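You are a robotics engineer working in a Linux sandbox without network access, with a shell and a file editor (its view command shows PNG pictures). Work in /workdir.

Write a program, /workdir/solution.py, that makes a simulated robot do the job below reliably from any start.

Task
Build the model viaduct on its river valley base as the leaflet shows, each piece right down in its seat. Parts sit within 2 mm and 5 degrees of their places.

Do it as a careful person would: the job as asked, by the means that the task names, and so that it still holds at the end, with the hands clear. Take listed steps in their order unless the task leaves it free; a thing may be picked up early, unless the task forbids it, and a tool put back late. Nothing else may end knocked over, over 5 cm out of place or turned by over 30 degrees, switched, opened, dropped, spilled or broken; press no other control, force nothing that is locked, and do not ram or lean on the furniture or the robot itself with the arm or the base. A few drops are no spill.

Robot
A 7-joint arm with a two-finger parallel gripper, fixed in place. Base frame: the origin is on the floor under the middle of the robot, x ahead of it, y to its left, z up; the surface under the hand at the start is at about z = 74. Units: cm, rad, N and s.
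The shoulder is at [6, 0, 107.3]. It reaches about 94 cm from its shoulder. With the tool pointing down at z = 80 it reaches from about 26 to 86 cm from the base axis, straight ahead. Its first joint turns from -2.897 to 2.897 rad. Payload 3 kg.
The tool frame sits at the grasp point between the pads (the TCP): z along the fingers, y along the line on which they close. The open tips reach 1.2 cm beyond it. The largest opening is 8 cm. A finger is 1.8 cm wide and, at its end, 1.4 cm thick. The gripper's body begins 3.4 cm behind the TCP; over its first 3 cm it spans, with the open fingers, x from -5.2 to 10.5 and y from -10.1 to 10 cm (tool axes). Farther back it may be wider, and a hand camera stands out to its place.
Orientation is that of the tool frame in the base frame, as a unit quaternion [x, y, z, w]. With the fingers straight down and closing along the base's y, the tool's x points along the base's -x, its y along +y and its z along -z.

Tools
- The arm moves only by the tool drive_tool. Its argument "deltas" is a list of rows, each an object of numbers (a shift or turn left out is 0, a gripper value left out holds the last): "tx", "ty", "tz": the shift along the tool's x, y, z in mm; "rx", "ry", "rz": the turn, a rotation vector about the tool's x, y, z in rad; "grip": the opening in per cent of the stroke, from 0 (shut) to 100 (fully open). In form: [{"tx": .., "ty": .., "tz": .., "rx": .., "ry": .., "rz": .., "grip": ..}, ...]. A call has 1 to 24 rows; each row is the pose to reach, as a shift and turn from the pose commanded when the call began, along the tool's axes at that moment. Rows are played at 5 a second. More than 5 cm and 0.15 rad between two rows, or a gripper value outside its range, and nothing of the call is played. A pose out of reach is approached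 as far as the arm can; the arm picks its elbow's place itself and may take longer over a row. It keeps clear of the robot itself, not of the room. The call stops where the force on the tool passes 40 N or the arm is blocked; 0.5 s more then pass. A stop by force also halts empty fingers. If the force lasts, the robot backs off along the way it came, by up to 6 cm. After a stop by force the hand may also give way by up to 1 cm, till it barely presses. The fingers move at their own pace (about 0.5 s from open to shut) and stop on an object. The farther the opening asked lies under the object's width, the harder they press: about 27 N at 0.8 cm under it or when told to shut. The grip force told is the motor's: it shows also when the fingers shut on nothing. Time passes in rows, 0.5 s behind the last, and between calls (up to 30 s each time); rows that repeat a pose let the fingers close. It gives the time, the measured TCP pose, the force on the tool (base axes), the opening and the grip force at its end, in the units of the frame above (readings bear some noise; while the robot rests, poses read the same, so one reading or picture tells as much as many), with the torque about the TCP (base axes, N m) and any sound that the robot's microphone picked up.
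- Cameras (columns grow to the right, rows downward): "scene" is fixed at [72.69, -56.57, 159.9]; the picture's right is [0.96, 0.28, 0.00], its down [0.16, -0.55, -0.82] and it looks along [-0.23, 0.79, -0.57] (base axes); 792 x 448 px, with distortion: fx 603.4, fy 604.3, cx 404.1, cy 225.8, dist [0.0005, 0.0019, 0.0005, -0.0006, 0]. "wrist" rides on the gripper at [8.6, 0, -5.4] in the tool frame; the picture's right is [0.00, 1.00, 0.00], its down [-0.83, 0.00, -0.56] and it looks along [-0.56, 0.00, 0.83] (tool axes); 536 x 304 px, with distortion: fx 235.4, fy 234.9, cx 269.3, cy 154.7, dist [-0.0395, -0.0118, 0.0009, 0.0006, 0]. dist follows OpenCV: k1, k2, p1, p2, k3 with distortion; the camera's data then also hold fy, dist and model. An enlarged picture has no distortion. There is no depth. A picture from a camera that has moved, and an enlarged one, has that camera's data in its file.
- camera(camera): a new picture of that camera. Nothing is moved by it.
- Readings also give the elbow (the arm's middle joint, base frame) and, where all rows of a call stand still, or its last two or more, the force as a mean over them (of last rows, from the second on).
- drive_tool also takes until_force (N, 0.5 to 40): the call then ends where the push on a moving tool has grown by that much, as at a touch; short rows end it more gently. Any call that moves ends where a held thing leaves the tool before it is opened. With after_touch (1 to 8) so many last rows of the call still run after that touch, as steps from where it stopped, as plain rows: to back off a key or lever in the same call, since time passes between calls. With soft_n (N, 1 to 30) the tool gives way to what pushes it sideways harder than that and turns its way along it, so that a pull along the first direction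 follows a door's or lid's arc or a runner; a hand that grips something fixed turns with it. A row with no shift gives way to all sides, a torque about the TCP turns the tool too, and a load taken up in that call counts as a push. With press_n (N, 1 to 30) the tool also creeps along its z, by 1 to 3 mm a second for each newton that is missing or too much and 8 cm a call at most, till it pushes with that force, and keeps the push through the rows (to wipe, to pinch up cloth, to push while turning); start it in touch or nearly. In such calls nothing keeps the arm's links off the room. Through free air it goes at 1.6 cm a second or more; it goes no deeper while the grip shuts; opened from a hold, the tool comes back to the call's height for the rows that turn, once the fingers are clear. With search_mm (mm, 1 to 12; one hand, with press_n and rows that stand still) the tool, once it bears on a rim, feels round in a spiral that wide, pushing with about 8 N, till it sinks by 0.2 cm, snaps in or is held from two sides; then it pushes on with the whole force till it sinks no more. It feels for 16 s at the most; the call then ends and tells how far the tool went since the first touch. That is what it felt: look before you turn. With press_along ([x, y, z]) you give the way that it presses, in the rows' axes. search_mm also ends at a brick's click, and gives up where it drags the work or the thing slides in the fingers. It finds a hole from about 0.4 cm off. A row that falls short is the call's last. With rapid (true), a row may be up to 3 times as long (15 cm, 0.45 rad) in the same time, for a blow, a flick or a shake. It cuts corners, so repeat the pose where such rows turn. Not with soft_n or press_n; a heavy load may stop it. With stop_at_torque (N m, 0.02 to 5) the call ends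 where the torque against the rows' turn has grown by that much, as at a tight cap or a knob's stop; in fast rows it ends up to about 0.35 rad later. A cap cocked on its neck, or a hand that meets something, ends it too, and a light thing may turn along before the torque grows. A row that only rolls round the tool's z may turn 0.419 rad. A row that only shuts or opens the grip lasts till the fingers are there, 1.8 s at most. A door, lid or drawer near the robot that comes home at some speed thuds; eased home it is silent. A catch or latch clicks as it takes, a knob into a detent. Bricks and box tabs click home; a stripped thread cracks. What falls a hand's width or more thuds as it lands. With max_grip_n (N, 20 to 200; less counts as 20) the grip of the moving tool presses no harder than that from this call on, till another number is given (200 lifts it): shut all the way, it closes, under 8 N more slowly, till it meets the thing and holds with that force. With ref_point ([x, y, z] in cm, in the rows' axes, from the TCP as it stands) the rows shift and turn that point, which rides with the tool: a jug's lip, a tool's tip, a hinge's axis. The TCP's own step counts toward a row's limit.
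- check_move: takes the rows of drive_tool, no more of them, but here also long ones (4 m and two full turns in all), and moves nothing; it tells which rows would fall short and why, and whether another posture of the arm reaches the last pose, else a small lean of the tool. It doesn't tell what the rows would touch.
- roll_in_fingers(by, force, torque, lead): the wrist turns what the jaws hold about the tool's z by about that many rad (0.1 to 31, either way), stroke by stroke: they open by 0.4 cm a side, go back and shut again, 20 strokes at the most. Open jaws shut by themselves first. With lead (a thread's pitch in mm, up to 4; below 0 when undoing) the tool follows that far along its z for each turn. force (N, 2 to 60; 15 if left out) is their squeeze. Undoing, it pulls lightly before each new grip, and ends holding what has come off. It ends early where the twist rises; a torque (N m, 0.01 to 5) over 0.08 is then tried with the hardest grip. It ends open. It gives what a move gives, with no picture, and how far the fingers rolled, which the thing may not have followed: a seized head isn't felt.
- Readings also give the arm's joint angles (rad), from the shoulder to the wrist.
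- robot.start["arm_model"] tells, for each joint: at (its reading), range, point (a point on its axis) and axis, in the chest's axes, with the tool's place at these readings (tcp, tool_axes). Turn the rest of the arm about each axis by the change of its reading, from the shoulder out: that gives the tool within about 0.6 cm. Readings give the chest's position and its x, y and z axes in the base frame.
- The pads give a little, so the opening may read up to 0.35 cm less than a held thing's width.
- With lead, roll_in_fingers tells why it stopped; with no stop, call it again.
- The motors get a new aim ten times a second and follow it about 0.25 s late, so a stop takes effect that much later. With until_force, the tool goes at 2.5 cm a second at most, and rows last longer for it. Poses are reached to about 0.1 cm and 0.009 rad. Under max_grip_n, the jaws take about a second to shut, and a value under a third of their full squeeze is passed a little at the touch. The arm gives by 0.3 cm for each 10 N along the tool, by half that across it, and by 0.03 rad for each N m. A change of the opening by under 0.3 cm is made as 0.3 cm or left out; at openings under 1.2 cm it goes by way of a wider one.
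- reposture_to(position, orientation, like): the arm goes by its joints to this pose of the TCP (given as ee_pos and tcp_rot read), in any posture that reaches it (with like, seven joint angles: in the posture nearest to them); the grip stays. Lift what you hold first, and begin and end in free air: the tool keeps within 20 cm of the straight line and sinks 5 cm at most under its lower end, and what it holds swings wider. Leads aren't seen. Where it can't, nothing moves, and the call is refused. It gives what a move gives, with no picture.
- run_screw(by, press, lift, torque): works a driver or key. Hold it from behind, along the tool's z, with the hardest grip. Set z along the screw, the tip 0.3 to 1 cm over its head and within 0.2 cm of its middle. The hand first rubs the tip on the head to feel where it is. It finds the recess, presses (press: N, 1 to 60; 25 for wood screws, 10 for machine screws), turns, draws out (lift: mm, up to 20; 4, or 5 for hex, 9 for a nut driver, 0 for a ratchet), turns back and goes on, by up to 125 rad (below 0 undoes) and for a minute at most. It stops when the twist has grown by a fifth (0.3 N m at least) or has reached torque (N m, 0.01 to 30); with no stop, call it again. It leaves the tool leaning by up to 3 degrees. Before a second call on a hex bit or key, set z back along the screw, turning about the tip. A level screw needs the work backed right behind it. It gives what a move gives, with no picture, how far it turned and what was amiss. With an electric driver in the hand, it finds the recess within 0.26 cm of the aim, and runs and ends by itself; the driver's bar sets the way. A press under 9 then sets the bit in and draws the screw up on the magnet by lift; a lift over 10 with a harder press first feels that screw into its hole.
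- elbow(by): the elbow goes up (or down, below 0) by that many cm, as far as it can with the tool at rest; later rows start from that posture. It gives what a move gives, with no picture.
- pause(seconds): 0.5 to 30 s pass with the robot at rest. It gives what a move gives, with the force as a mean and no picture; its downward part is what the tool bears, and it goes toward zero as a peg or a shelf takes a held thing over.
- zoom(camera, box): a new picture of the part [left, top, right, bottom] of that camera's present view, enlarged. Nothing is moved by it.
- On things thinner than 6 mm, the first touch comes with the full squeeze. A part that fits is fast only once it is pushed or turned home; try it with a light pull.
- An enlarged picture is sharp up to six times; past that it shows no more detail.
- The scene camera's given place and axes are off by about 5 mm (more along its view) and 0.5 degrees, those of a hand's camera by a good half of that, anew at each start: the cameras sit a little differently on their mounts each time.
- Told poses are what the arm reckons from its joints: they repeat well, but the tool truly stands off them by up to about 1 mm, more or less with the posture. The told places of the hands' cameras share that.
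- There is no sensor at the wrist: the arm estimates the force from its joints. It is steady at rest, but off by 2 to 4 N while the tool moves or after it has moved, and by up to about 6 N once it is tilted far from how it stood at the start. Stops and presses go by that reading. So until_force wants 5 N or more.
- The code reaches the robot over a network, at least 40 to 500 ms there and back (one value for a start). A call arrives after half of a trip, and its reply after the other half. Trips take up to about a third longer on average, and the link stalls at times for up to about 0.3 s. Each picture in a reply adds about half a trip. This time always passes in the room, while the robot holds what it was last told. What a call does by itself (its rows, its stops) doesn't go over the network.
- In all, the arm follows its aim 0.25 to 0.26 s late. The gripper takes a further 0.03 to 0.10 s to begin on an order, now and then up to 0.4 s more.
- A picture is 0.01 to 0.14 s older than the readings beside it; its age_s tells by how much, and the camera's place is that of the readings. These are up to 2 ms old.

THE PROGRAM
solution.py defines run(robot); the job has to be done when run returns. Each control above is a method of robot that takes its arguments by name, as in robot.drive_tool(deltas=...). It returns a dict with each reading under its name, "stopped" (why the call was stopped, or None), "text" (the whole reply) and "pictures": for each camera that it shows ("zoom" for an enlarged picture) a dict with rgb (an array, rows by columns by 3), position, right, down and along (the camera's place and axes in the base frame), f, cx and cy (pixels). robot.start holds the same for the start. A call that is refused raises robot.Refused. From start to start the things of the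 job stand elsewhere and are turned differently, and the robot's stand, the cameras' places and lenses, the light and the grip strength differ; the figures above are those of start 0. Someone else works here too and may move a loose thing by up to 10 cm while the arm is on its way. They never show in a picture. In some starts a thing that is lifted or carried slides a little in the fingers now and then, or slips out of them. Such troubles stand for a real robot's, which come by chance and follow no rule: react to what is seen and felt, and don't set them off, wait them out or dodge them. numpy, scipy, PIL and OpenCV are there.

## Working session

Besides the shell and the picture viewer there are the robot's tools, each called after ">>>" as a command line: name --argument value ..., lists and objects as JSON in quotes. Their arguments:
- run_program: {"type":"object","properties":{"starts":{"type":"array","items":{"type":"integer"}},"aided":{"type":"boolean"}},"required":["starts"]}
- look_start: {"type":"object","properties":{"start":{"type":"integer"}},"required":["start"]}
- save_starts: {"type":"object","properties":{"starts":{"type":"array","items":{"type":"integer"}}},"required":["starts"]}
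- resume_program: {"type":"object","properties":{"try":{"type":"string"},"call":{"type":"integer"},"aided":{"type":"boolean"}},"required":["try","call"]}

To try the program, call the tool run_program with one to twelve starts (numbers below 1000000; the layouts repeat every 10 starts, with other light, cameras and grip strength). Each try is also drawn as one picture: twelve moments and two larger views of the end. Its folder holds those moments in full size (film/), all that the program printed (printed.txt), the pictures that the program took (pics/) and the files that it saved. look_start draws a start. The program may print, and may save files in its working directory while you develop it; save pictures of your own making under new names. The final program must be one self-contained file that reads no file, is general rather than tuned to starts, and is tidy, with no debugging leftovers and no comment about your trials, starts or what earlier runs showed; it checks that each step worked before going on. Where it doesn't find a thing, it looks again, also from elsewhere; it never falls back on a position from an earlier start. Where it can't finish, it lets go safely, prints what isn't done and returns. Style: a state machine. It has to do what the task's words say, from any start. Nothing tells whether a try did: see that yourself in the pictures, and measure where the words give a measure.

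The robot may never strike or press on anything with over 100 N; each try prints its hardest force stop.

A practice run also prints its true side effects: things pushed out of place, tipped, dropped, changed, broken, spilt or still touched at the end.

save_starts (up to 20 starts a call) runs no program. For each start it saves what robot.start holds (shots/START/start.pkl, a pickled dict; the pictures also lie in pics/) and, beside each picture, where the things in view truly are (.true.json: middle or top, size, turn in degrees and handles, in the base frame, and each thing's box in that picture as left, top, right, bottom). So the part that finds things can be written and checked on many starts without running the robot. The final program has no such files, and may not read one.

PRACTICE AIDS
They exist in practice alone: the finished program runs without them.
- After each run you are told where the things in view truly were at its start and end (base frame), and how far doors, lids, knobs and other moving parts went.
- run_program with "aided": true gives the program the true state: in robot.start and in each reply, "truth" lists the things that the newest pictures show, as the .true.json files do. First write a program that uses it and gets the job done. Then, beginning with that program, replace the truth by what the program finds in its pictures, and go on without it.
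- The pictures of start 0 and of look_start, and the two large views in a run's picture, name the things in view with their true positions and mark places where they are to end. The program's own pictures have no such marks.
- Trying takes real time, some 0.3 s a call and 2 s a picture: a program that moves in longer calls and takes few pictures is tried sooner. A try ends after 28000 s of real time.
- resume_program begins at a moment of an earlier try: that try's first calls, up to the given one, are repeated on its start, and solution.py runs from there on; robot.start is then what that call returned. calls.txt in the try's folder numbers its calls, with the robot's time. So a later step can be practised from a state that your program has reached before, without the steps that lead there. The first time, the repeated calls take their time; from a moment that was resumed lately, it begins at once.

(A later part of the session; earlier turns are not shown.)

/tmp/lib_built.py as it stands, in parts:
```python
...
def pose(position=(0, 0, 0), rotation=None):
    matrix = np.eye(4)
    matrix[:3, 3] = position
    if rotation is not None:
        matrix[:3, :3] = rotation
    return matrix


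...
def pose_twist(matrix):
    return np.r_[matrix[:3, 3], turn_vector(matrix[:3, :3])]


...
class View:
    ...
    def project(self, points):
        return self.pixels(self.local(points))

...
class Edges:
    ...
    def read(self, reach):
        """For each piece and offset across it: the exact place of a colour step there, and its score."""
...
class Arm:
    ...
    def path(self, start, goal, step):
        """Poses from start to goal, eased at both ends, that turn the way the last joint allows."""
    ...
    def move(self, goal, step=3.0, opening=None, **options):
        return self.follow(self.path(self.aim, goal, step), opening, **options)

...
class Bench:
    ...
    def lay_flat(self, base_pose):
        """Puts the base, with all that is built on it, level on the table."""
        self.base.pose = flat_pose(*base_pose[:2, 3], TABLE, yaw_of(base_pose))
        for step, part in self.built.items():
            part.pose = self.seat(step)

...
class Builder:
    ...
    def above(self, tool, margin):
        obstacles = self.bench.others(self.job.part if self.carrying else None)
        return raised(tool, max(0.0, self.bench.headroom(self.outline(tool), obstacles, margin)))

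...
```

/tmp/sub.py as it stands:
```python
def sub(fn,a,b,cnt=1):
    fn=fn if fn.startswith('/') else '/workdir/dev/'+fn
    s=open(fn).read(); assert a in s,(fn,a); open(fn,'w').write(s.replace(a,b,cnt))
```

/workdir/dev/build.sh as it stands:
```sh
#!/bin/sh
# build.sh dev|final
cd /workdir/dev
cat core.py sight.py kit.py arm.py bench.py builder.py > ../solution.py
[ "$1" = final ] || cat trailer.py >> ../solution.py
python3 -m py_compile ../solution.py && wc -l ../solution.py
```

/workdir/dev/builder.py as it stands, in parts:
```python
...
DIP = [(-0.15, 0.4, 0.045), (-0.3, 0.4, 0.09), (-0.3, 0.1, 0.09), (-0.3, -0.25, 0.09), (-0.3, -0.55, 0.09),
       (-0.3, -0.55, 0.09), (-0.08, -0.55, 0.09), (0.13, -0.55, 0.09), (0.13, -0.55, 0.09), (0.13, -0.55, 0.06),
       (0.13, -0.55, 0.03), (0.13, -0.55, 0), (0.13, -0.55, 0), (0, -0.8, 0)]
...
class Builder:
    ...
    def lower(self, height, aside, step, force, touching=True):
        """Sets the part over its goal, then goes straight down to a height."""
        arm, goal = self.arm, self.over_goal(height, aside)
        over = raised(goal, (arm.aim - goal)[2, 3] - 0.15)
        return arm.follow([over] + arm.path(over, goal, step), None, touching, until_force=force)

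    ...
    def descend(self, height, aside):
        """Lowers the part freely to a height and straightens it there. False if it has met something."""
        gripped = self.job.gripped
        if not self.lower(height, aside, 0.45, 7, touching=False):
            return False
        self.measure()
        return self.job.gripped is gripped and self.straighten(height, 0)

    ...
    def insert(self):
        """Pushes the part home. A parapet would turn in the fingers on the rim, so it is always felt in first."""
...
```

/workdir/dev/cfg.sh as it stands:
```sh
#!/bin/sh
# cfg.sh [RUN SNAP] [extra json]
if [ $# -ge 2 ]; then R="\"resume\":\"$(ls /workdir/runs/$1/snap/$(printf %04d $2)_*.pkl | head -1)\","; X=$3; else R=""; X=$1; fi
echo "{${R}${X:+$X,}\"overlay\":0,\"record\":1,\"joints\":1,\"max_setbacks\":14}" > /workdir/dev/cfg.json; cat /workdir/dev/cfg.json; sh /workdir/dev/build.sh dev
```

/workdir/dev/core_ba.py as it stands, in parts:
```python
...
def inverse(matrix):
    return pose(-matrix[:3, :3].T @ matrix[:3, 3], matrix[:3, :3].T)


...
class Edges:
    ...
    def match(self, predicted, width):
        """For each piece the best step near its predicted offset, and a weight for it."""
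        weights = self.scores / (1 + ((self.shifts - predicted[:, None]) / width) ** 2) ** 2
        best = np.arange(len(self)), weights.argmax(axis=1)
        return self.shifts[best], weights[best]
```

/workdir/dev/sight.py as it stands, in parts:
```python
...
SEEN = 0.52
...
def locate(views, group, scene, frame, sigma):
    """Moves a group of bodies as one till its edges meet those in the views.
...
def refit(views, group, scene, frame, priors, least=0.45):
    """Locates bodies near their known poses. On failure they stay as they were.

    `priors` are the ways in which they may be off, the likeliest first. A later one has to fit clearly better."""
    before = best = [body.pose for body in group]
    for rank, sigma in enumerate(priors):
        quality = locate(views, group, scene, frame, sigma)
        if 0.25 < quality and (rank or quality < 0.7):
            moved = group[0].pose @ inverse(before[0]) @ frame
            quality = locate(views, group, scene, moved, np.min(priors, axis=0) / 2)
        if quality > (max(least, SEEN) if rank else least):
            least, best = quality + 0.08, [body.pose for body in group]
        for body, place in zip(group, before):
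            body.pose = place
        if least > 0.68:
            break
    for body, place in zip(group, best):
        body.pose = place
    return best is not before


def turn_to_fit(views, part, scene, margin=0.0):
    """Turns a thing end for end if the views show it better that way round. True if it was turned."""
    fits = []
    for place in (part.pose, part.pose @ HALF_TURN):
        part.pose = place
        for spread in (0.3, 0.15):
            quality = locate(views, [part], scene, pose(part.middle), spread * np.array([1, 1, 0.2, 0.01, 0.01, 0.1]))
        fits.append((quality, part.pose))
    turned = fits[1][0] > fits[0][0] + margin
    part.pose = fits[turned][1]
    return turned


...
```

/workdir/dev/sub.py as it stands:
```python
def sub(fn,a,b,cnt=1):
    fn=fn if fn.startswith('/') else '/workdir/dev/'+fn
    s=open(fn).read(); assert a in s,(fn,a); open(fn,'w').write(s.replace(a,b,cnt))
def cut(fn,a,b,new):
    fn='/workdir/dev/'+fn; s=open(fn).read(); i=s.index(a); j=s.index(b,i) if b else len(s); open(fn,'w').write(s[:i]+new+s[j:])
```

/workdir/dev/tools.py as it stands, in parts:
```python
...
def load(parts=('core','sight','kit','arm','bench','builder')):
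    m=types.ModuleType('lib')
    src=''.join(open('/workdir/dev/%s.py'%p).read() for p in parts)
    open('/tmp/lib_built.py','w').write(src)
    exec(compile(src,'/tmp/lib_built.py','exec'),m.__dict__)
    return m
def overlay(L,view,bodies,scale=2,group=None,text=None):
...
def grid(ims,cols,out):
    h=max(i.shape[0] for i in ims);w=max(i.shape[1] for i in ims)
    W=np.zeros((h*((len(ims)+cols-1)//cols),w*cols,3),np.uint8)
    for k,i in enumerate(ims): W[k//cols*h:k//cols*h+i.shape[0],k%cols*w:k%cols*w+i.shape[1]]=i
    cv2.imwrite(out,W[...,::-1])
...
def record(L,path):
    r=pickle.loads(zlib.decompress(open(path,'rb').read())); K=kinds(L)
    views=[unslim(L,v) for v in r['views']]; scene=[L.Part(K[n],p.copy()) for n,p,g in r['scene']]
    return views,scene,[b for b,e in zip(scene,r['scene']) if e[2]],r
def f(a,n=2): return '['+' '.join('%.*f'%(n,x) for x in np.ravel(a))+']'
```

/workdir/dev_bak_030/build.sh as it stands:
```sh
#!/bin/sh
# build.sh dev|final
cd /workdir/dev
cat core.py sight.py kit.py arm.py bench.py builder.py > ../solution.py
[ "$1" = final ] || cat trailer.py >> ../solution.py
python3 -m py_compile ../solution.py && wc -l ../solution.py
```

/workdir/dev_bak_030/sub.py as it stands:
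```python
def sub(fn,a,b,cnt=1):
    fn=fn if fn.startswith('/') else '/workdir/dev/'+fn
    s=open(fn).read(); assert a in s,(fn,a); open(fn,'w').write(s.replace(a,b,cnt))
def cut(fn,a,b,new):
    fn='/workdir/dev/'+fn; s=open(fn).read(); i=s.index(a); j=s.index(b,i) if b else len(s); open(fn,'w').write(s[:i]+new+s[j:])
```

>>> resume_program --try "030_start53" --call 325

```text
start 53: the program ran to its end; ended at 594 s after 15 calls; force stops 0; side effects: none; picture: runs/033_start53/film.png
truly, at the start (base frame, cm): river valley base middle [44.4, 58.6, 76.2], turned -47.0 degrees; pier footing middle [52.0, 26.1, 76.1], turned -48.0 degrees; viaduct pier middle [61.0, 31.5, 77.6], turned -48.0 degrees; viaduct abutment middle [67.9, 38.7, 81.9], turned -48.0 degrees; pier footing middle [56.1, 21.5, 76.1], turned -48.0 degrees; viaduct pier middle [66.3, 25.5, 77.6], turned -48.0 degrees; viaduct abutment middle [74.1, 31.9, 81.9], turned -48.0 degrees; viaduct arch middle [4.7, 70.9, 77.9], turned -48.0 degrees; viaduct arch middle [12.4, 77.9, 77.9], turned -48.0 degrees; viaduct arch middle [20.1, 84.9, 77.9], turned -48.0 degrees; ballasted track middle [29.3, 43.7, 75.2], turned -46.0 degrees; brick parapet middle [23.4, 57.5, 76.0], turned -46.0 degrees; brick parapet middle [33.1, 47.3, 76.0], turned -46.0 degrees; brick parapet middle [42.8, 37.2, 76.0], turned -46.0 degrees; brick parapet middle [26.1, 59.9, 76.0], turned -46.0 degrees; brick parapet middle [35.7, 49.8, 76.0], turned -46.0 degrees
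truly, at the end (base frame, cm): river valley base middle [44.4, 58.6, 76.2], turned -47.0 degrees; pier footing middle [42.2, 63.9, 76.9], turned -47.0 degrees; viaduct pier middle [42.2, 63.9, 80.6], turned -47.0 degrees; viaduct abutment middle [34.1, 72.7, 84.9], turned 133.0 degrees; pier footing middle [49.6, 56.0, 76.9], turned -48.0 degrees; viaduct pier middle [49.6, 56.0, 80.6], turned -47.0 degrees; viaduct abutment middle [57.7, 47.2, 84.9], turned -47.0 degrees; viaduct arch middle [38.6, 67.9, 86.4], turned -47.0 degrees; viaduct arch middle [53.3, 52.0, 86.4], turned -47.0 degrees; viaduct arch middle [45.9, 59.9, 86.4], turned -47.0 degrees; ballasted track middle [45.8, 60.0, 90.3], turned -47.0 degrees; brick parapet middle [40.3, 69.5, 90.5], turned -47.0 degrees; brick parapet middle [47.6, 61.5, 90.5], turned -47.0 degrees; brick parapet middle [51.6, 50.4, 90.5], turned -47.0 degrees; brick parapet middle [55.0, 53.6, 90.5], turned -47.0 degrees; brick parapet middle [36.9, 66.3, 90.5], turned -47.0 degrees
built 16 calls 340 clock 593 real 57
```

```bash
cd /workdir; cat > dev/hk_dip.py <<'E'
import numpy as np
from tools import f
S0=dict(k=0)
def before(L,b,state,S,log,cfg):
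    n=state.__name__; arm=b.arm
    if n=='pass_between' and S0['k']<len(cfg['errs']):
        e=cfg['errs'][S0['k']]; log('TRIAL',e)
        b.bench.lay_flat(b.bench.base.pose@L.pose((e,0,0)))
    if n=='back_off': log('RESULT failed',cfg['errs'][min(S0['k'],len(cfg['errs'])-1)]); S0['k']+=1
    if n=='insert' and S0['k']<len(cfg['errs']):
        log('RESULT ok',cfg['errs'][S0['k']],f(L.pose_twist(b.job.held@b.job.grip.tool))); S0['k']+=1
        arm.move(b.above(arm.aim,1.0),0.6); return b.align
E
sh dev/cfg.sh 030_start56 224 '"stop_built":9,"hook":"hk_dip","errs":[0,0.1,-0.1,0.15,-0.15,0.2,-0.2,0.3,-0.3]'
```

```text
{"resume":"/workdir/runs/030_start56/snap/0224_align.pkl","stop_built":9,"hook":"hk_dip","errs":[0,0.1,-0.1,0.15,-0.15,0.2,-0.2,0.3,-0.3],"overlay":0,"record":1,"joints":1,"max_setbacks":14}
1933 ../solution.py
```

>>> resume_program --try "030_start56" --call 224

```text
start 56: the program ran to its end; ended at 772 s after 128 calls; force stops 0; side effects: none; picture: runs/034_start56/film.png
truly, at the start (base frame, cm): river valley base middle [44.6, 59.4, 76.2], turned -41.0 degrees; pier footing middle [49.9, 24.9, 76.1], turned -47.0 degrees; viaduct pier middle [58.8, 30.4, 77.6], turned -47.0 degrees; viaduct abutment middle [65.6, 37.8, 81.9], turned -47.0 degrees; pier footing middle [54.1, 20.3, 76.1], turned -47.0 degrees; viaduct pier middle [64.3, 24.5, 77.6], turned -47.0 degrees; viaduct abutment middle [71.9, 31.1, 81.9], turned -47.0 degrees; viaduct arch middle [6.7, 72.3, 77.9], turned -50.0 degrees; viaduct arch middle [14.6, 79.0, 77.9], turned -50.0 degrees; viaduct arch middle [22.6, 85.8, 77.9], turned -50.0 degrees; ballasted track middle [29.0, 43.1, 75.2], turned -45.0 degrees; brick parapet middle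 [22.8, 56.7, 76.0], turned -45.0 degrees; brick parapet middle [32.7, 46.8, 76.0], turned -45.0 degrees; brick parapet middle [42.6, 36.9, 76.0], turned -45.0 degrees; brick parapet middle [25.3, 59.3, 76.0], turned -45.0 degrees; brick parapet middle [35.2, 49.4, 76.0], turned -45.0 degrees
truly, at the end (base frame, cm): river valley base middle [44.6, 59.4, 76.2], turned -41.0 degrees; pier footing middle [41.9, 64.5, 76.9], turned -42.0 degrees; viaduct pier middle [41.9, 64.5, 80.6], turned -41.0 degrees; viaduct abutment middle [32.9, 72.3, 84.9], turned 139.0 degrees; pier footing middle [50.0, 57.4, 76.9], turned -41.0 degrees; viaduct pier middle [50.0, 57.4, 80.6], turned -41.0 degrees; viaduct abutment middle [59.0, 49.5, 84.9], turned -41.0 degrees; viaduct arch middle [37.8, 68.1, 86.4], turned -41.0 degrees; viaduct arch middle [46.0, 60.9, 86.4], turned -41.0 degrees; viaduct arch middle [54.1, 53.8, 86.4], turned 139.0 degrees; ballasted track middle [29.0, 43.1, 75.2], turned -45.0 degrees; brick parapet middle [22.8, 56.7, 76.0], turned -45.0 degrees; brick parapet middle [32.7, 46.8, 76.0], turned -45.0 degrees; brick parapet middle [42.6, 36.9, 76.0], turned -45.0 degrees; brick parapet middle [25.3, 59.3, 76.0], turned -45.0 degrees; brick parapet middle [35.2, 49.4, 76.0], turned -45.0 degrees
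built 9 calls 352 clock 770 real 468 8:the arch does not go down into its seat; 8:the arch does not go down into its seat
```

```bash
cd /workdir; python3 dev/q.py 034_start56 ALIGN 400 | grep -A3 "TRIAL\|RESULT\|SETB" | grep -v "^--\|^ALIGN\|base q" | cut -c1-120 | head -64
```

```text
TRIAL 0
   #230 n=14 uf10 -> [46.03 60.83 95.34] yaw-41.5 lean10.0 F[0.2 -0.4 -1.6] gap5.79/23  
   #231 n=15 uf7 -> [46.03 60.87 90.63] yaw-41.4 lean10.0 F[0.5 3.2 -1.9] gap5.79/22  
RESULT ok 0 [-0.05 -0.02 -0.03 0 0 -0]
   #234 n=15  -> [46.01 60.80 97.15] yaw-41.4 lean10.0 F[0.2 1.1 -3.1] gap5.79/22  
   L009 arch q=0.82 d=[-0.01 0 -0.01] r=[-0.1 -0.1 0.1]
TRIAL 0.1
   #240 n=14 uf10 -> [46.10 60.77 95.36] yaw-41.4 lean10.1 F[1.3 2.6 -0.9] gap5.79/22  
   #241 n=15 uf7 -> [46.07 60.80 91.96] yaw-41.4 lean10.2 F[-0.9 2.1 -0.6] gap5.79/22 STOP row 12: the force on the tool
BACK_OFF b8 
RESULT failed 0.1
   #242 n=10  -> [46.12 60.73 99.19] yaw-41.4 lean10.1 F[0.0 0.7 -4.6] gap5.79/22  
!! SETBACK the arch does not go down into its seat
LOOK_ASIDE b8 
   #243 n=5  -> [41.51 55.45 100.16] yaw-41.4 lean10.0 F[1.6 0.5 -1.6] gap5.79/22  
TRIAL -0.1
   #253 n=14 uf10 -> [45.87 61.00 95.29] yaw-41.4 lean9.4 F[1.3 -0.1 -0.4] gap5.79/22  
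   #254 n=15 uf7 -> [45.86 61.03 90.59] yaw-41.4 lean9.4 F[-1.0 0.4 -2.4] gap5.79/22  
RESULT ok -0.1 [-0.05 -0.03 -0.03 0 0 -0]
   #257 n=15  -> [45.88 61.04 97.15] yaw-41.4 lean9.4 F[0.2 1.3 -2.8] gap5.79/22  
   L026 arch q=0.82 d=[-0.01 0 -0] r=[-0.1 0.1 0.0]
TRIAL 0.15
   #263 n=14 uf10 -> [46.03 60.79 95.32] yaw-41.4 lean9.9 F[-0.5 2.4 -1.3] gap5.79/22  
   #264 n=15 uf7 -> [45.99 60.82 90.59] yaw-41.4 lean9.7 F[-0.1 0.8 0.3] gap5.79/22  
RESULT ok 0.15 [-0.05 -0.02 -0.03 0 0 -0]
   #267 n=15  -> [45.99 60.80 97.13] yaw-41.4 lean9.7 F[0.8 0.9 -6.2] gap5.79/22  
   L032 arch q=0.81 d=[-0.01 -0.01 -0] r=[-0.1 0.1 0.0]
TRIAL -0.15
   #273 n=14 uf10 -> [45.85 60.95 95.33] yaw-41.4 lean9.6 F[0.6 1.4 -1.0] gap5.79/22  
   #274 n=15 uf7 -> [45.85 61.00 90.57] yaw-41.4 lean9.6 F[0.3 1.7 -0.7] gap5.79/22  
RESULT ok -0.15 [-0.06 -0.02 -0.03 0 0 -0]
   #277 n=15  -> [45.85 60.99 97.11] yaw-41.4 lean9.6 F[0.5 -0.4 -2.9] gap5.79/22  
   L041 arch q=0.81 d=[-0.01 0 0] r=[-0.0 0.1 0.0]
TRIAL 0.2
   #283 n=14 uf10 -> [46.07 60.74 95.32] yaw-41.4 lean9.7 F[-0.8 0.3 1.3] gap5.79/22  
   #284 n=15 uf7 -> [45.98 60.79 90.58] yaw-41.4 lean9.7 F[-1.5 0.0 -0.3] gap5.79/22  
RESULT ok 0.2 [-0.05 -0.02 -0.03 0 0 -0]
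   #287 n=15  -> [46.08 60.79 97.15] yaw-41.4 lean9.4 F[0.3 1.7 -3.3] gap5.79/22  
   L047 arch q=0.81 d=[-0.01 0 0] r=[-0.0 0.1 0.0]
TRIAL -0.2
   #293 n=14 uf10 -> [45.82 60.99 95.31] yaw-41.6 lean9.7 F[0.8 0.6 -0.3] gap5.79/22  
   #294 n=15 uf7 -> [45.78 60.96 90.52] yaw-41.6 lean9.7 F[1.2 2.1 -1.9] gap5.79/22  
RESULT ok -0.2 [-0.05 -0.02 -0.03 0 0 -0]
   #297 n=15  -> [45.78 60.97 97.10] yaw-41.6 lean9.7 F[-0.5 0.4 -2.4] gap5.79/22  
   L053 arch q=0.80 d=[-0.01 0 -0] r=[-0.1 0.1 0.0]
TRIAL 0.3
   #303 n=14 uf10 -> [46.22 60.73 95.75] yaw-41.6 lean9.0 F[-0.9 1.6 5.8] gap5.79/22  
   #304 n=15 uf7 -> [46.20 60.82 95.11] yaw-41.5 lean9.1 F[0.5 1.6 -1.7] gap5.79/22 STOP row 5: the force on the tool ch
BACK_OFF b8 
RESULT failed 0.3
   #305 n=6  -> [46.26 60.74 99.26] yaw-41.6 lean9.5 F[1.0 0.0 -4.1] gap5.79/22  
!! SETBACK the arch does not go down into its seat
LOOK_ASIDE b8 
   #306 n=5  -> [41.68 55.42 100.22] yaw-41.6 lean9.5 F[-0.1 2.4 -3.3] gap5.79/22  
TRIAL -0.3
   #331 n=14 uf10 -> [45.82 61.02 95.19] yaw-41.5 lean0.2 F[1.4 -1.6 -1.4] gap5.79/22  
   #332 n=15 uf7 -> [45.79 60.93 90.45] yaw-41.6 lean0.2 F[-1.6 1.2 -1.2] gap5.79/22  
RESULT ok -0.3 [-0.06 -0.03 -0.05 0 0 -0]
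   #338 n=15  -> [46.09 60.90 97.01] yaw-41.5 lean0.1 F[-3.1 0.4 -2.3] gap5.79/22  
   L080 arch q=0.87 d=[0 0.01 -0.01] r=[0.2 -0.1 -0.0]
```

```bash
cd /workdir; python3 - <<'E'
import sys; sys.path.insert(0,'dev')
from sub import sub
s=open('dev/builder.py').read().replace('(0.13, -0.55','(0.16, -0.55').replace('self.lower(height, aside, 0.45, 7, touching=False)','self.lower(height, aside, 0.45, 9, touching=False)')
open('dev/builder.py','w').write(s)
E
sh dev/cfg.sh 030_start57 271 '"stop_built":13,"hook":"hk_dip","errs":[0,0.1,-0.1,0.18,-0.18,0.3,-0.3,0.45,-0.45]'
```

```text
{"resume":"/workdir/runs/030_start57/snap/0271_align.pkl","stop_built":13,"hook":"hk_dip","errs":[0,0.1,-0.1,0.18,-0.18,0.3,-0.3,0.45,-0.45],"overlay":0,"record":1,"joints":1,"max_setbacks":14}
1933 ../solution.py
```

>>> resume_program --try "030_start57" --call 271

```text
start 57: the program ran to its end; ended at 602 s after 123 calls; force stops 0; side effects: none; picture: runs/035_start57/film.png
truly, at the start (base frame, cm): river valley base middle [45.9, 58.3, 76.2], turned -40.0 degrees; pier footing middle [52.1, 25.2, 76.1], turned -45.0 degrees; viaduct pier middle [60.8, 31.1, 77.6], turned -45.0 degrees; viaduct abutment middle [67.3, 38.7, 81.9], turned -45.0 degrees; pier footing middle [56.5, 20.9, 76.1], turned -45.0 degrees; viaduct pier middle [66.5, 25.5, 77.6], turned -45.0 degrees; viaduct abutment middle [73.8, 32.2, 81.9], turned -45.0 degrees; viaduct arch middle [7.5, 69.0, 77.9], turned -47.0 degrees; viaduct arch middle [15.1, 76.1, 77.9], turned -47.0 degrees; viaduct arch middle [22.7, 83.2, 77.9], turned -47.0 degrees; ballasted track middle [29.9, 41.8, 75.2], turned -44.0 degrees; brick parapet middle [23.4, 55.2, 76.0], turned -44.0 degrees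; brick parapet middle [33.5, 45.5, 76.0], turned -44.0 degrees; brick parapet middle [43.6, 35.8, 76.0], turned -44.0 degrees; brick parapet middle [25.9, 57.8, 76.0], turned -44.0 degrees; brick parapet middle [36.0, 48.1, 76.0], turned -44.0 degrees
truly, at the end (base frame, cm): river valley base middle [45.9, 58.3, 76.2], turned -40.0 degrees; pier footing middle [43.0, 63.3, 76.9], turned -40.0 degrees; viaduct pier middle [43.0, 63.3, 80.6], turned -40.0 degrees; viaduct abutment middle [33.8, 70.9, 84.9], turned 140.0 degrees; pier footing middle [51.3, 56.4, 76.9], turned -40.0 degrees; viaduct pier middle [51.4, 56.4, 80.6], turned -40.0 degrees; viaduct abutment middle [60.5, 48.7, 84.9], turned -40.0 degrees; viaduct arch middle [38.9, 66.7, 86.4], turned -39.0 degrees; viaduct arch middle [55.5, 52.9, 86.4], turned 140.0 degrees; viaduct arch middle [47.2, 59.8, 86.4], turned -40.0 degrees; ballasted track middle [47.2, 59.8, 90.3], turned -40.0 degrees; brick parapet middle [40.3, 68.5, 90.5], turned -39.0 degrees; brick parapet middle [48.7, 61.6, 90.5], turned -40.0 degrees; brick parapet middle [43.6, 35.8, 76.0], turned -44.0 degrees; brick parapet middle [57.0, 54.7, 90.5], turned 140.0 degrees; brick parapet middle [36.0, 48.1, 76.0], turned -44.0 degrees
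built 13 calls 394 clock 602 real 328 12:the parapet does not go down into its seat
```

```bash
cd /workdir; python3 dev/q.py 035_start57 ALIGN 600 | grep -A2 "TRIAL\|RESULT\|SETB" | grep -v "^--\|^ALIGN\|base q" | cut -c1-120 | head -64
```

```text
TRIAL 0
   #277 n=14 uf10 -> [48.81 61.42 93.65] yaw-40.0 lean0.1 F[0.6 1.8 -0.4] gap0.55/35  
   #278 n=2 uf9 -> [48.78 61.40 93.37] yaw-40.0 lean0.1 F[0.9 0.3 -2.8] gap0.55/35  
RESULT ok 0 [0.09 -0.02 -0.23 0 -0.02 0]
   #281 n=6  -> [48.82 61.42 96.09] yaw-40.0 lean0.1 F[-1.3 -2.0 -0.5] gap0.55/35  
TRIAL 0.1
   #287 n=14 uf10 -> [48.93 61.40 93.58] yaw-39.9 lean0.0 F[0.2 1.7 -3.1] gap0.55/35  
   #288 n=2 uf9 -> [48.90 61.45 93.26] yaw-39.9 lean0.0 F[0.5 1.3 -1.2] gap0.55/35  
RESULT ok 0.1 [0.10 -0.02 -0.21 0 -0.02 0]
   #291 n=7  -> [48.93 61.44 96.08] yaw-39.9 lean0.0 F[1.0 -0.5 -3.1] gap0.55/35  
TRIAL -0.1
   #297 n=14 uf10 -> [48.72 61.57 93.61] yaw-39.8 lean0.3 F[0.6 0.3 -1.8] gap0.55/34  
   #298 n=2 uf9 -> [48.71 61.56 93.34] yaw-39.8 lean0.2 F[0.7 0.7 -1.6] gap0.55/35  
RESULT ok -0.1 [0.10 -0.01 -0.25 0.01 -0.02 0]
   #301 n=6  -> [48.69 61.58 96.06] yaw-39.8 lean0.2 F[0.6 0.2 -3.1] gap0.55/35  
TRIAL 0.18
   #307 n=14 uf10 -> [48.92 61.37 93.49] yaw-39.6 lean0.2 F[-2.4 2.5 -0.4] gap0.55/36  
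   #308 n=2 uf9 -> [48.93 61.41 93.20] yaw-39.6 lean0.2 F[-1.5 1.6 -0.5] gap0.55/35  
RESULT ok 0.18 [0.10 -0.01 -0.23 0.01 -0.02 0]
   #311 n=7  -> [48.99 61.33 96.12] yaw-39.6 lean0.2 F[-1.7 0.2 -2.4] gap0.55/35  
TRIAL -0.18
   #317 n=14 uf10 -> [48.71 61.65 93.58] yaw-40.0 lean0.2 F[-0.4 1.5 -0.5] gap0.55/35  
   #318 n=2 uf9 -> [48.70 61.64 93.33] yaw-40.0 lean0.2 F[-1.6 1.6 0.0] gap0.55/35  
RESULT ok -0.18 [0.10 -0.01 -0.24 0.01 -0.02 0]
   #321 n=7  -> [48.71 61.65 96.10] yaw-40.0 lean0.2 F[1.4 -0.4 -2.3] gap0.55/35  
TRIAL 0.3
   #327 n=14 uf10 -> [48.92 61.37 93.50] yaw-39.8 lean0.3 F[-2.6 2.8 -1.0] gap0.55/35  
   #328 n=2 uf9 -> [48.92 61.38 93.24] yaw-39.8 lean0.3 F[-0.7 0.8 -0.8] gap0.55/35  
RESULT ok 0.3 [0.10 -0.01 -0.25 0.01 -0.02 0]
   #331 n=7  -> [48.89 61.38 96.06] yaw-39.6 lean0.3 F[-0.3 -0.1 -0.1] gap0.55/35  
TRIAL -0.3
   #337 n=14 uf10 -> [48.60 61.66 93.55] yaw-39.9 lean0.1 F[2.4 -0.5 -2.0] gap0.55/35  
   #338 n=2 uf9 -> [48.61 61.63 93.20] yaw-39.8 lean0.1 F[0.9 0.7 -1.7] gap0.55/35  
RESULT ok -0.3 [0.10 -0.01 -0.22 0.01 -0.02 0]
   #341 n=6  -> [48.58 61.68 95.97] yaw-39.8 lean0.1 F[0.2 0.7 -1.6] gap0.53/35  
TRIAL 0.45
   #347 n=14 uf10 -> [49.02 61.30 93.53] yaw-39.8 lean0.3 F[-2.5 1.2 -0.4] gap0.53/35  
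   #348 n=2 uf9 -> [48.95 61.36 93.26] yaw-39.8 lean0.1 F[-3.0 2.4 -0.3] gap0.53/36  
RESULT ok 0.45 [0.09 -0.01 -0.28 0 -0.02 0]
   #351 n=7  -> [49.06 61.29 96.08] yaw-39.9 lean0.1 F[1.0 1.3 -2.7] gap0.53/35  
TRIAL -0.45
   #360 n=14 uf10 -> [48.61 61.77 93.85] yaw-39.5 lean0.5 F[2.2 -2.5 4.2] gap0.53/35  
   #361 n=2 uf9 -> [48.69 61.78 93.55] yaw-39.5 lean0.4 F[0.7 -1.4 5.9] gap0.53/35  
RESULT failed -0.45
   #364 n=7  -> [48.59 61.78 98.29] yaw-39.5 lean0.8 F[0.7 1.4 -1.8] gap0.53/35  
!! SETBACK the parapet does not go down into its seat
LOOK_ASIDE b12 
   #365 n=5  -> [44.10 56.43 99.26] yaw-39.5 lean0.8 F[0.6 0.6 -1.3] gap0.53/35  
```

```bash
cd /workdir; python3 dev/q.py 030_start57 12 12 | cut -c1-120; echo; python3 dev/q.py 035_start57 ALIGN 14 | cut -c1-120; echo; python3 dev/q.py 035_start57 "LOOK_ASIDE" 50 | cut -c1-120
```

```text
SELECT b12 
APPROACH b12 parapet step 12 at [33.62 45.36 75.19] lean 0 open [2.4 2.4]
   #264 n=24  -> [37.97 46.74 95.67] yaw-81.2 lean0.2 F[0.8 0.2 -2.9] gap2.42/0  
   #265 n=15  -> [33.60 45.39 80.40] yaw-44.0 lean0.3 F[0.8 -0.8 -0.1] gap2.42/0  
   L196 parapet q=0.79 d=[-0.11 0.01 0.01] r=[-0.0 -0.0 -0.0]
GRASP b12 
   #267 n=7 uf8 -> [33.57 45.44 77.88] yaw-44.0 lean0.3 F[0.8 -1.6 -2.5] gap2.42/0  
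   #268 n=2  -> [33.56 45.44 77.89] yaw-44.0 lean0.3 F[0.8 -1.5 -2.3] gap0.55/35  
   L197 parapet q=0.66 d=[0.03 0 -0] r=[0.2 -0.0 -0.1] (+1, best 0.66)
CARRY b12 
   #270 n=3  -> [33.53 45.47 79.39] yaw-44.0 lean0.3 F[1.6 0.2 -1.7] gap0.55/35  
   #271 n=16  -> [48.68 61.49 96.30] yaw-40.0 lean0.0 F[-0.3 0.9 -0.1] gap0.53/35  

ALIGN b12 
   L001 base q=0.74 d=[0.15 0 0.03] r=[0.1 0.1 -0.1]
   L002 parapet q=0.53 d=[0 0 0.03] r=[0.1 -0.1 0.0] (+7, best 0.63 after d=[0.08 -0.02 -0.19] r=[0.0 -1.1 0.1])
   #274 n=5 uf9 -> [48.76 61.35 94.91] yaw-40.0 lean0.0 F[1.7 0.5 -2.1] gap0.53/35  
   L010 base q=0.80 d=[-0.01 0.02 0.01] r=[0.1 0.0 0.0]
   L011 parapet q=0.66 d=[0 0.01 -0.02] r=[0.0 0.0 0.0] (+1, best 0.66)
PASS_BETWEEN b12 
TRIAL 0
   #277 n=14 uf10 -> [48.81 61.42 93.65] yaw-40.0 lean0.1 F[0.6 1.8 -0.4] gap0.55/35  
   #278 n=2 uf9 -> [48.78 61.40 93.37] yaw-40.0 lean0.1 F[0.9 0.3 -2.8] gap0.55/35  
   L013 base q=0.76 d=[0.04 -0.05 0.02] r=[0.2 0.1 0.1]
   L014 parapet q=0.67 d=[0 0 -0.02] r=[-0.0 0.0 0.1] (+1, best 0.69)
INSERT b12 
RESULT ok 0 [0.09 -0.02 -0.23 0 -0.02 0]

LOOK_ASIDE b12 
   #365 n=5  -> [44.10 56.43 99.26] yaw-39.5 lean0.8 F[0.6 0.6 -1.3] gap0.53/35  
   L143 base q=0.65 d=[-0.03 -0.03 0.04] r=[-0.2 0.1 0.0] (+1, best 0.65)
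   L145 parapet q=0.27 d=[-0.02 -0.01 0.02] r=[-0.0 -0.7 0.1] (+5, best 0.66 after d=[0.06 0 -0.45] r=[-0.1 -7.5 0.0])
PUT_BACK b12 
CARRY b12 
   #368 n=3  -> [44.18 56.45 100.74] yaw-39.5 lean0.8 F[-1.5 1.4 -1.8] gap0.53/35  
   #369 n=22  -> [28.07 47.47 83.26] yaw-103.5 lean8.9 F[0.0 -0.5 1.0] gap0.53/35  
SET_DOWN b12 
   L151 parapet q=0.73 d=[0 0.01 0.06] r=[-0.1 0.0 0.2]
   #371 n=11 uf8 -> [28.08 47.47 79.25] yaw-103.5 lean8.8 F[-0.7 2.2 -1.8] gap0.53/34  
   #372 n=4 uf8 -> [28.09 47.46 77.93] yaw-103.5 lean8.9 F[-0.7 -1.8 -2.4] gap0.53/34  
   #373 n=10 uf6 -> [28.11 47.47 77.69] yaw-103.5 lean9.0 F[-0.6 -0.4 -1.1] gap0.53/36 STOP row 6: the force on the tool
SHIFT_GRIP b12 
   #374 n=2  -> [28.13 47.44 77.69] yaw-103.5 lean8.5 F[-0.7 -0.1 -1.0] gap1.21/0  
GRASP b12 
   #375 n=4 uf8 -> [28.13 47.34 77.88] yaw-104.3 lean0.4 F[-0.5 1.3 -2.8] gap1.21/0  
   #376 n=2  -> [28.13 47.35 77.87] yaw-104.3 lean0.4 F[-0.3 1.4 -2.8] gap0.53/35  
   L152 parapet q=0.68 d=[-0.03 -0.02 -0.02] r=[-0.1 0.0 -0.1] (+1, best 0.72)
CARRY b12 
   #378 n=3  -> [28.08 47.35 79.42] yaw-104.3 lean0.4 F[0.9 0.6 -1.5] gap0.53/35  
   #379 n=21  -> [48.80 61.42 96.22] yaw-40.2 lean0.4 F[-0.4 -0.9 -4.1] gap0.53/35  
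ALIGN b12 
   L154 base q=0.71 d=[0.04 0.04 -0] r=[0.1 0.1 -0.1]
   L155 parapet q=0.60 d=[0 0.01 -0.01] r=[-0.2 -0.1 0.2] (+1, best 0.60)
   #382 n=5 uf9 -> [48.86 61.39 95.01] yaw-39.6 lean0.4 F[0.7 -1.2 -0.6] gap0.53/35  
   L157 base q=0.73 d=[0.02 -0.01 0.01] r=[0.2 -0.0 0.1]
   L158 parapet q=0.73 d=[-0.01 0.01 -0.01] r=[-0.3 -0.1 0.2]
PASS_BETWEEN b12 
   #385 n=14 uf10 -> [48.86 61.34 93.80] yaw-39.8 lean0.7 F[0.3 -0.6 -1.9] gap0.53/35  
   #386 n=2 uf9 -> [48.86 61.28 93.51] yaw-39.7 lean0.7 F[-0.5 -0.5 -3.3] gap0.53/34  
   L159 base q=0.75 d=[-0.01 0.03 -0.01] r=[0.1 -0.0 -0.0]
   L160 parapet q=0.65 d=[0 0.01 0] r=[0.0 -0.0 0.0] (+1, best 0.66)
INSERT b12 
   #389 n=5 uf10 -> [48.83 61.44 92.64] yaw-39.7 lean0.7 F[-1.2 0.8 -2.6] gap0.53/35  
   #390 n=7 uf14.0 -> [48.88 61.52 92.27] yaw-39.7 lean0.5 F[-1.1 -0.3 8.6] gap0.53/35  
RELEASE b12 
   #391 n=2  -> [48.90 61.52 92.29] yaw-39.8 lean0.5 F[-0.8 -0.4 -2.1] gap2.42/0  
   #392 n=6  -> [46.23 58.24 95.01] yaw-39.9 lean0.6 F[2.4 0.2 -2.3] gap2.42/0  
VERIFY b12 
   L162 parapet q=0.65 d=[0 0.03 -0] r=[-0.0 0.0 -0.1] (+1, best 0.66)
   L164 base q=0.64 d=[-0.01 -0.09 -0.07] r=[-0.1 0.1 -0.0] (+1, best 0.65)
   L166 parapet q=0.65 d=[0 0.04 0.03] r=[-0.1 -0.0 0.0] (+1, best 0.65)
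SELECT b13 
```

```bash
cd /workdir; grep "L00[2-9]" runs/035_start57/log.txt | cut -c1-100; cat > dev/ov.py <<'E'
# ov.py RUN n view scale [n view scale ...]: raw | overlay at start pose
import sys; sys.path.insert(0,'/workdir/dev')
import tools, numpy as np, cv2, glob
L=tools.load(); ims=[]
a=sys.argv[2:]
for n,k,s in zip(a[::3],a[1::3],a[2::3]):
    views,scene,group,r=tools.record(L,glob.glob('/workdir/runs/%s/dbg/%03d*.pkl'%(sys.argv[1],int(n)))[0]); v=views[int(k)]; s=float(s)
    px=v.project(np.vstack([g.corners for g in group])).clip(0,(v.width,v.height)); (x0,y0),(x1,y1)=((px.min(0)-25).clip(0)*s).astype(int),((px.max(0)+25)*s).astype(int)
    sc=[b for b in scene if b not in group]+group
    if not ims: ims.append(cv2.resize(v.rgb.astype(np.uint8),None,fx=s,fy=s,interpolation=cv2.INTER_CUBIC)[y0:y1,x0:x1])
    ims.append(tools.overlay(L,v,sc,s,group)[y0:y1,x0:x1])
tools.grid(ims,len(ims),'/tmp/w.png')
E
python3 dev/ov.py 035_start57 3 1 3 9 1 3
```

```text
   L002 parapet q=0.53 d=[0.00 -0.00 0.03] r=[0.1 -0.1 0.0] (0.1s)
   L003 parapet q=0.54 d=[-0.00 -0.00 -0.00] r=[0.0 -0.0 0.0] (0.1s)
   L004 parapet q=0.53 d=[-0.00 -0.00 0.03] r=[0.1 -0.0 0.0] (0.1s)
   L005 parapet q=0.54 d=[-0.00 -0.00 -0.00] r=[0.0 -0.0 0.0] (0.1s)
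   L006 parapet q=0.57 d=[0.00 -0.01 -0.01] r=[0.1 -0.6 0.1] (0.1s)
   L007 parapet q=0.57 d=[0.00 -0.00 -0.00] r=[0.0 -0.0 0.0] (0.1s)
   L008 parapet q=0.60 d=[0.08 -0.02 -0.19] r=[0.0 -1.1 0.1] (0.1s)
   L009 parapet q=0.63 d=[0.00 -0.00 -0.00] r=[0.0 -0.0 0.0] (0.1s)
```

View /tmp/w.png

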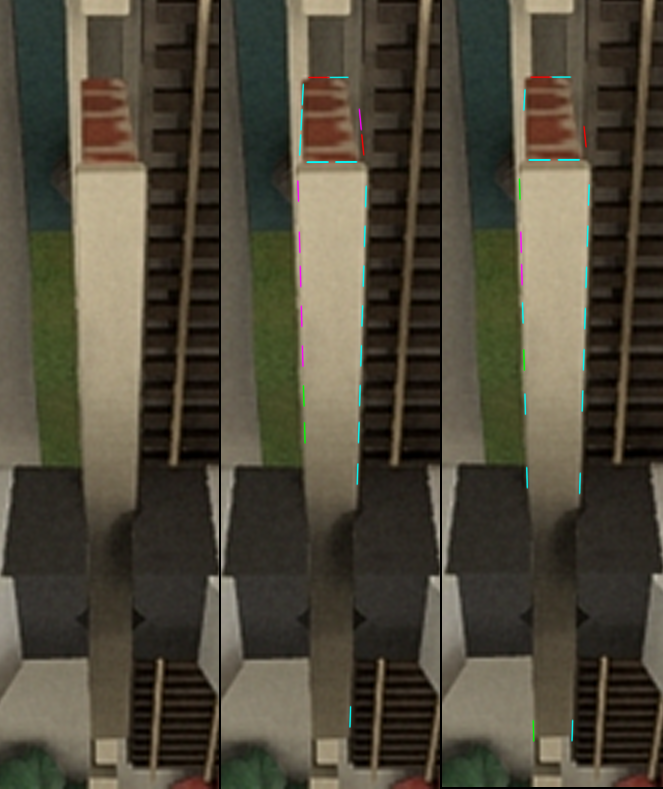

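```bash
cd /workdir; cat > /tmp/pr.py <<'E'
import re,glob,numpy as np
for fn in sorted(glob.glob('runs/01[89]_*/log.txt')+glob.glob('runs/02[15]_*/log.txt')+glob.glob('runs/03[0-9]_*/log.txt')):
    st='';grp=[]
    def flush():
        if len(grp)>2 and st not in('SURVEY','SEEK'):
            q=[float(g[1]) for g in grp]; first=q[1] if 0.25<q[0]<0.7 else q[0]; k=int(np.argmax(q[2:]))+2
            d=max((g for g in grp[2:k+1]),key=lambda g:abs(np.array(g[2].split(),float)).max()+abs(np.array(g[3].split(),float)).max()/10)
            big=abs(np.array(d[2].split(),float)).max()+abs(np.array(d[3].split(),float)).max()/10
            if first>=0.4 and q[k]>max(first+0.08,0.52) and big>0.12: print(fn[5:16],st,b,grp[0][0],first,q[k],d[2],'|',d[3])
        grp.clear()
    for l in open(fn):
        m=re.match(r'   L\d+ (.*) q=(\S+) d=\[(.*?)\] r=\[(.*?)\]',l)
        if m:
            if grp and grp[0][0]!=m.group(1): flush()
            grp.append(m.groups()); continue
        flush(); m=re.match(r'([A-Z_]+)  \[built (\d+)',l)
        if m: st,b=m.groups()
E
python3 /tmp/pr.py
```

```text
019_start33 VERIFY 10 parapet 0.53 0.66 -0.09 0.06 -0.05 | -0.6 0.3 0.1
019_start36 VERIFY 13 parapet 0.58 0.66 -0.03 0.01 0.05 | 1.9 2.1 1.3
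021_start44 SET_DOWN 5 abutment 0.53 0.71 -0.00 0.00 0.09 | -0.3 5.1 -0.4
021_start46 LAST_LOOK 17 parapet 0.53 0.7 0.04 0.04 -0.03 | 1.8 -0.2 -0.2
025_start40 VERIFY 10 parapet 0.48 0.59 -0.06 -0.04 0.04 | -0.6 0.9 0.4
025_start40 PASS_BETWEEN 15 parapet 0.44 0.58 0.03 -0.01 -0.08 | -0.0 -0.6 0.0
025_start41 PASS_BETWEEN 15 parapet 0.46 0.55 0.05 0.00 -0.17 | 0.1 -1.8 -0.2
025_start42 PASS_BETWEEN 15 parapet 0.48 0.57 0.05 0.01 -0.24 | 0.0 -1.5 0.0
025_start42 LAST_LOOK 17 parapet 0.52 0.65 0.11 -0.10 0.09 | 1.6 0.1 0.5
025_start43 APPROACH 10 parapet 0.48 0.7 -0.15 -0.16 0.00 | -0.0 -0.0 -0.0
025_start43 ALIGN 15 parapet 0.57 0.7 0.22 0.02 -0.56 | -0.2 -1.2 0.2
025_start43 LAST_LOOK 17 parapet 0.55 0.68 -0.09 -0.08 0.07 | 1.5 0.2 0.3
030_start50 LAST_LOOK 17 parapet 0.4 0.58 0.02 -0.27 0.30 | 7.8 0.2 -0.1
030_start52 VERIFY 10 parapet 0.52 0.64 0.08 -0.09 0.16 | -1.6 -0.3 -0.2
030_start52 PASS_BETWEEN 12 parapet 0.5 0.61 -0.01 -0.00 -0.64 | -0.0 0.1 0.2
030_start52 PASS_BETWEEN 12 parapet 0.43 0.6 -0.27 -0.01 0.25 | -0.1 3.1 0.2
030_start52 VERIFY 12 parapet 0.4 0.66 1.13 0.04 0.01 | -0.0 0.0 -0.2
030_start52 VERIFY 12 parapet 0.53 0.63 0.01 0.43 0.00 | -0.0 -0.0 -0.2
030_start52 SET_DOWN 12 parapet 0.55 0.66 0.01 -0.01 -0.09 | -0.1 0.8 0.1
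030_start53 PASS_BETWEEN 12 parapet 0.47 0.59 0.06 -0.01 -0.27 | -0.1 -1.8 0.0
030_start53 ALIGN 15 parapet 0.44 0.53 0.02 -0.00 0.02 | -0.1 4.4 0.3
030_start54 ALIGN 10 parapet 0.54 0.63 0.09 0.00 -0.30 | -0.1 -1.4 -0.1
030_start57 ALIGN 15 parapet 0.51 0.61 0.05 -0.00 0.34 | -0.1 6.9 -0.0
030_start57 PASS_BETWEEN 15 parapet 0.55 0.7 -0.04 0.02 -0.09 | 0.2 6.3 0.0
030_start57 ALIGN 15 parapet 0.51 0.62 0.22 0.01 0.43 | -0.1 2.5 0.3
030_start57 ALIGN 15 parapet 0.5 0.64 0.42 0.02 0.16 | -0.3 6.0 -0.3
030_start59 GRASP 8 parapet 0.48 0.56 -0.13 -0.01 0.19 | 0.1 -0.7 0.0
035_start57 ALIGN 12 parapet 0.54 0.63 0.08 -0.02 -0.19 | 0.0 -1.1 0.1
035_start57 LOOK_ASIDE 12 parapet 0.57 0.66 0.06 -0.00 -0.45 | -0.1 -7.5 0.0
```

```bash
cd /workdir; python3 - <<'E'
import sys; sys.path.insert(0,'dev')
from sub import sub,cut
cut('sight.py','    `priors` are the ways in which','def turn_to_fit','''    `priors` are the ways in which they may be off, the likeliest first. A later one has to fit clearly
    better, and the last, which allows the most, better still."""
    before = best = [body.pose for body in group]
    record = 0.0
    for rank, sigma in enumerate(priors):
        quality = locate(views, group, scene, frame, sigma)
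        if 0.25 < quality and (rank or quality < 0.7):
            moved = group[0].pose @ inverse(before[0]) @ frame
            quality = locate(views, group, scene, moved, np.min(priors, axis=0) / 2)
        if quality > (max(SEEN, record + (0.08 if rank < len(priors) - 1 else 0.16)) if rank else least):
            record, best = quality, [body.pose for body in group]
        for body, place in zip(group, before):
            body.pose = place
        if record > 0.6:
            break
    for body, place in zip(group, best):
        body.pose = place
    return best is not before


''')
E
grep "^SELECT.*built 10" runs/030_start58/log.txt; sh dev/cfg.sh 030_start58 $(grep "^SELECT.*built 10" runs/030_start58/log.txt | head -1 | sed 's/.*call \([0-9]*\).*/\1/')
```

```text
SELECT  [built 10, clock 426, real 748, call 231] 
{"resume":"/workdir/runs/030_start58/snap/0231_select.pkl","overlay":0,"record":1,"joints":1,"max_setbacks":14}
1935 ../solution.py
```

>>> resume_program --try "030_start58" --call 231

```text
start 58: the program ran to its end; ended at 878 s after 233 calls; force stops 0; side effects: none; picture: runs/036_start58/film.png
truly, at the start (base frame, cm): river valley base middle [44.8, 58.1, 76.2], turned -43.0 degrees; pier footing middle [51.8, 24.3, 76.1], turned -44.0 degrees; viaduct pier middle [60.3, 30.4, 77.6], turned -44.0 degrees; viaduct abutment middle [66.7, 38.1, 81.9], turned -44.0 degrees; pier footing middle [56.3, 20.0, 76.1], turned -44.0 degrees; viaduct pier middle [66.1, 24.8, 77.6], turned -44.0 degrees; viaduct abutment middle [73.3, 31.8, 81.9], turned -44.0 degrees; viaduct arch middle [4.8, 70.7, 77.9], turned -50.0 degrees; viaduct arch middle [12.8, 77.4, 77.9], turned -50.0 degrees; viaduct arch middle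 [20.8, 84.1, 77.9], turned -50.0 degrees; ballasted track middle [28.9, 44.8, 75.2], turned -45.0 degrees; brick parapet middle [22.6, 58.3, 76.0], turned -45.0 degrees; brick parapet middle [32.6, 48.5, 76.0], turned -45.0 degrees; brick parapet middle [42.6, 38.6, 76.0], turned -45.0 degrees; brick parapet middle [25.1, 60.8, 76.0], turned -45.0 degrees; brick parapet middle [35.1, 51.0, 76.0], turned -45.0 degrees
truly, at the end (base frame, cm): river valley base middle [44.8, 58.1, 76.2], turned -43.0 degrees; pier footing middle [42.2, 63.2, 76.9], turned -43.0 degrees; viaduct pier middle [42.2, 63.2, 80.6], turned -43.0 degrees; viaduct abutment middle [33.5, 71.3, 84.9], turned 137.0 degrees; pier footing middle [50.1, 55.9, 76.9], turned -43.0 degrees; viaduct pier middle [50.1, 55.9, 80.6], turned -43.0 degrees; viaduct abutment middle [58.9, 47.8, 84.9], turned -43.0 degrees; viaduct arch middle [38.2, 66.9, 86.4], turned -43.0 degrees; viaduct arch middle [54.1, 52.2, 86.4], turned -43.0 degrees; viaduct arch middle [46.2, 59.6, 86.4], turned -43.0 degrees; ballasted track middle [46.2, 59.6, 90.3], turned -43.0 degrees; brick parapet middle [39.8, 68.6, 90.5], turned -43.0 degrees; brick parapet middle [55.7, 53.9, 90.5], turned -43.0 degrees; brick parapet middle [52.6, 50.5, 90.5], turned -43.0 degrees; brick parapet middle [47.7, 61.3, 90.5], turned -43.0 degrees; brick parapet middle [36.7, 65.2, 90.5], turned -43.0 degrees
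The viaduct is built.
built 17 calls 464 clock 878 real 658 10:the part keeps moving; 11:the part keeps moving; 11:the part keeps moving; 13:the parapet is not where it was; 14:the parapet is not where it was; 16:the parapet is not seated; 16:the parapet is not where it was
```

```bash
cd /workdir; python3 dev/q.py 036_start58 SELECT 24 | cut -c1-130
```

```text
SELECT b10 
PULL_TRAY b10 
   #232 n=18  -> [29.41 45.32 77.37] yaw-134.6 lean0.1 F[0.8 2.1 -0.1] gap0/19  
   #233 n=16 uf8 -> [29.46 45.27 75.84] yaw-134.7 lean0.2 F[0.9 1.1 -0.6] gap0/19 STOP row 13: the force on the tool changed by as
   #234 n=6 SPIRAL -> [28.84 44.52 75.85] yaw-134.8 lean0.5 F[3.9 1.7 13.6] gap0/19  
   #235 n=2  -> [28.62 44.31 79.11] yaw-134.7 lean0.1 F[0.9 0.7 -0.6] gap0/20  
   L001 track tray q=0.43 d=[0.01 0.88 0.03] r=[-0.0 0.1 -0.8] (+3, best 0.43)
SELECT b10 
APPROACH b10 parapet step 10 at [21.66 57.33 75.17] lean 0 open [2.4 2.4]
   #237 n=18  -> [21.58 57.29 79.99] yaw-44.6 lean0.3 F[1.0 0.8 -1.2] gap2.40/0  
   L005 parapet q=0.41 d=[0.02 1.04 0.01] r=[-0.0 -0.0 -0.8] (+3, best 0.53)
!! SETBACK the part keeps moving
SELECT b10 
APPROACH b10 parapet step 10 at [22.44 58.03 75.18] lean 0 open [1.3 2.4]
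   #239 n=3  -> [22.42 57.98 80.18] yaw-45.0 lean0.3 F[0.5 2.3 -1.4] gap1.30/0  
   L009 parapet q=0.69 d=[0 0.02 0.01] r=[-0.0 0.0 -0.2] (+1, best 0.73)
GRASP b10 
   #241 n=6 uf8 -> [22.39 58.11 77.70] yaw-45.2 lean0.2 F[1.0 1.4 0.1] gap1.30/0  
   #242 n=2  -> [22.40 58.09 77.70] yaw-45.2 lean0.2 F[1.2 1.2 0.2] gap0.53/26  
   L011 parapet q=0.65 d=[0.07 -0.03 0] r=[-0.0 0.0 0.1] (+1, best 0.65)
CARRY b10 
   #244 n=3  -> [22.45 58.08 79.25] yaw-45.3 lean0.1 F[0.3 0.2 -1.3] gap0.53/26  
   #245 n=16  -> [39.54 68.59 96.24] yaw-42.2 lean0.4 F[-0.1 0.7 -0.7] gap0.53/26  
ALIGN b10 
```

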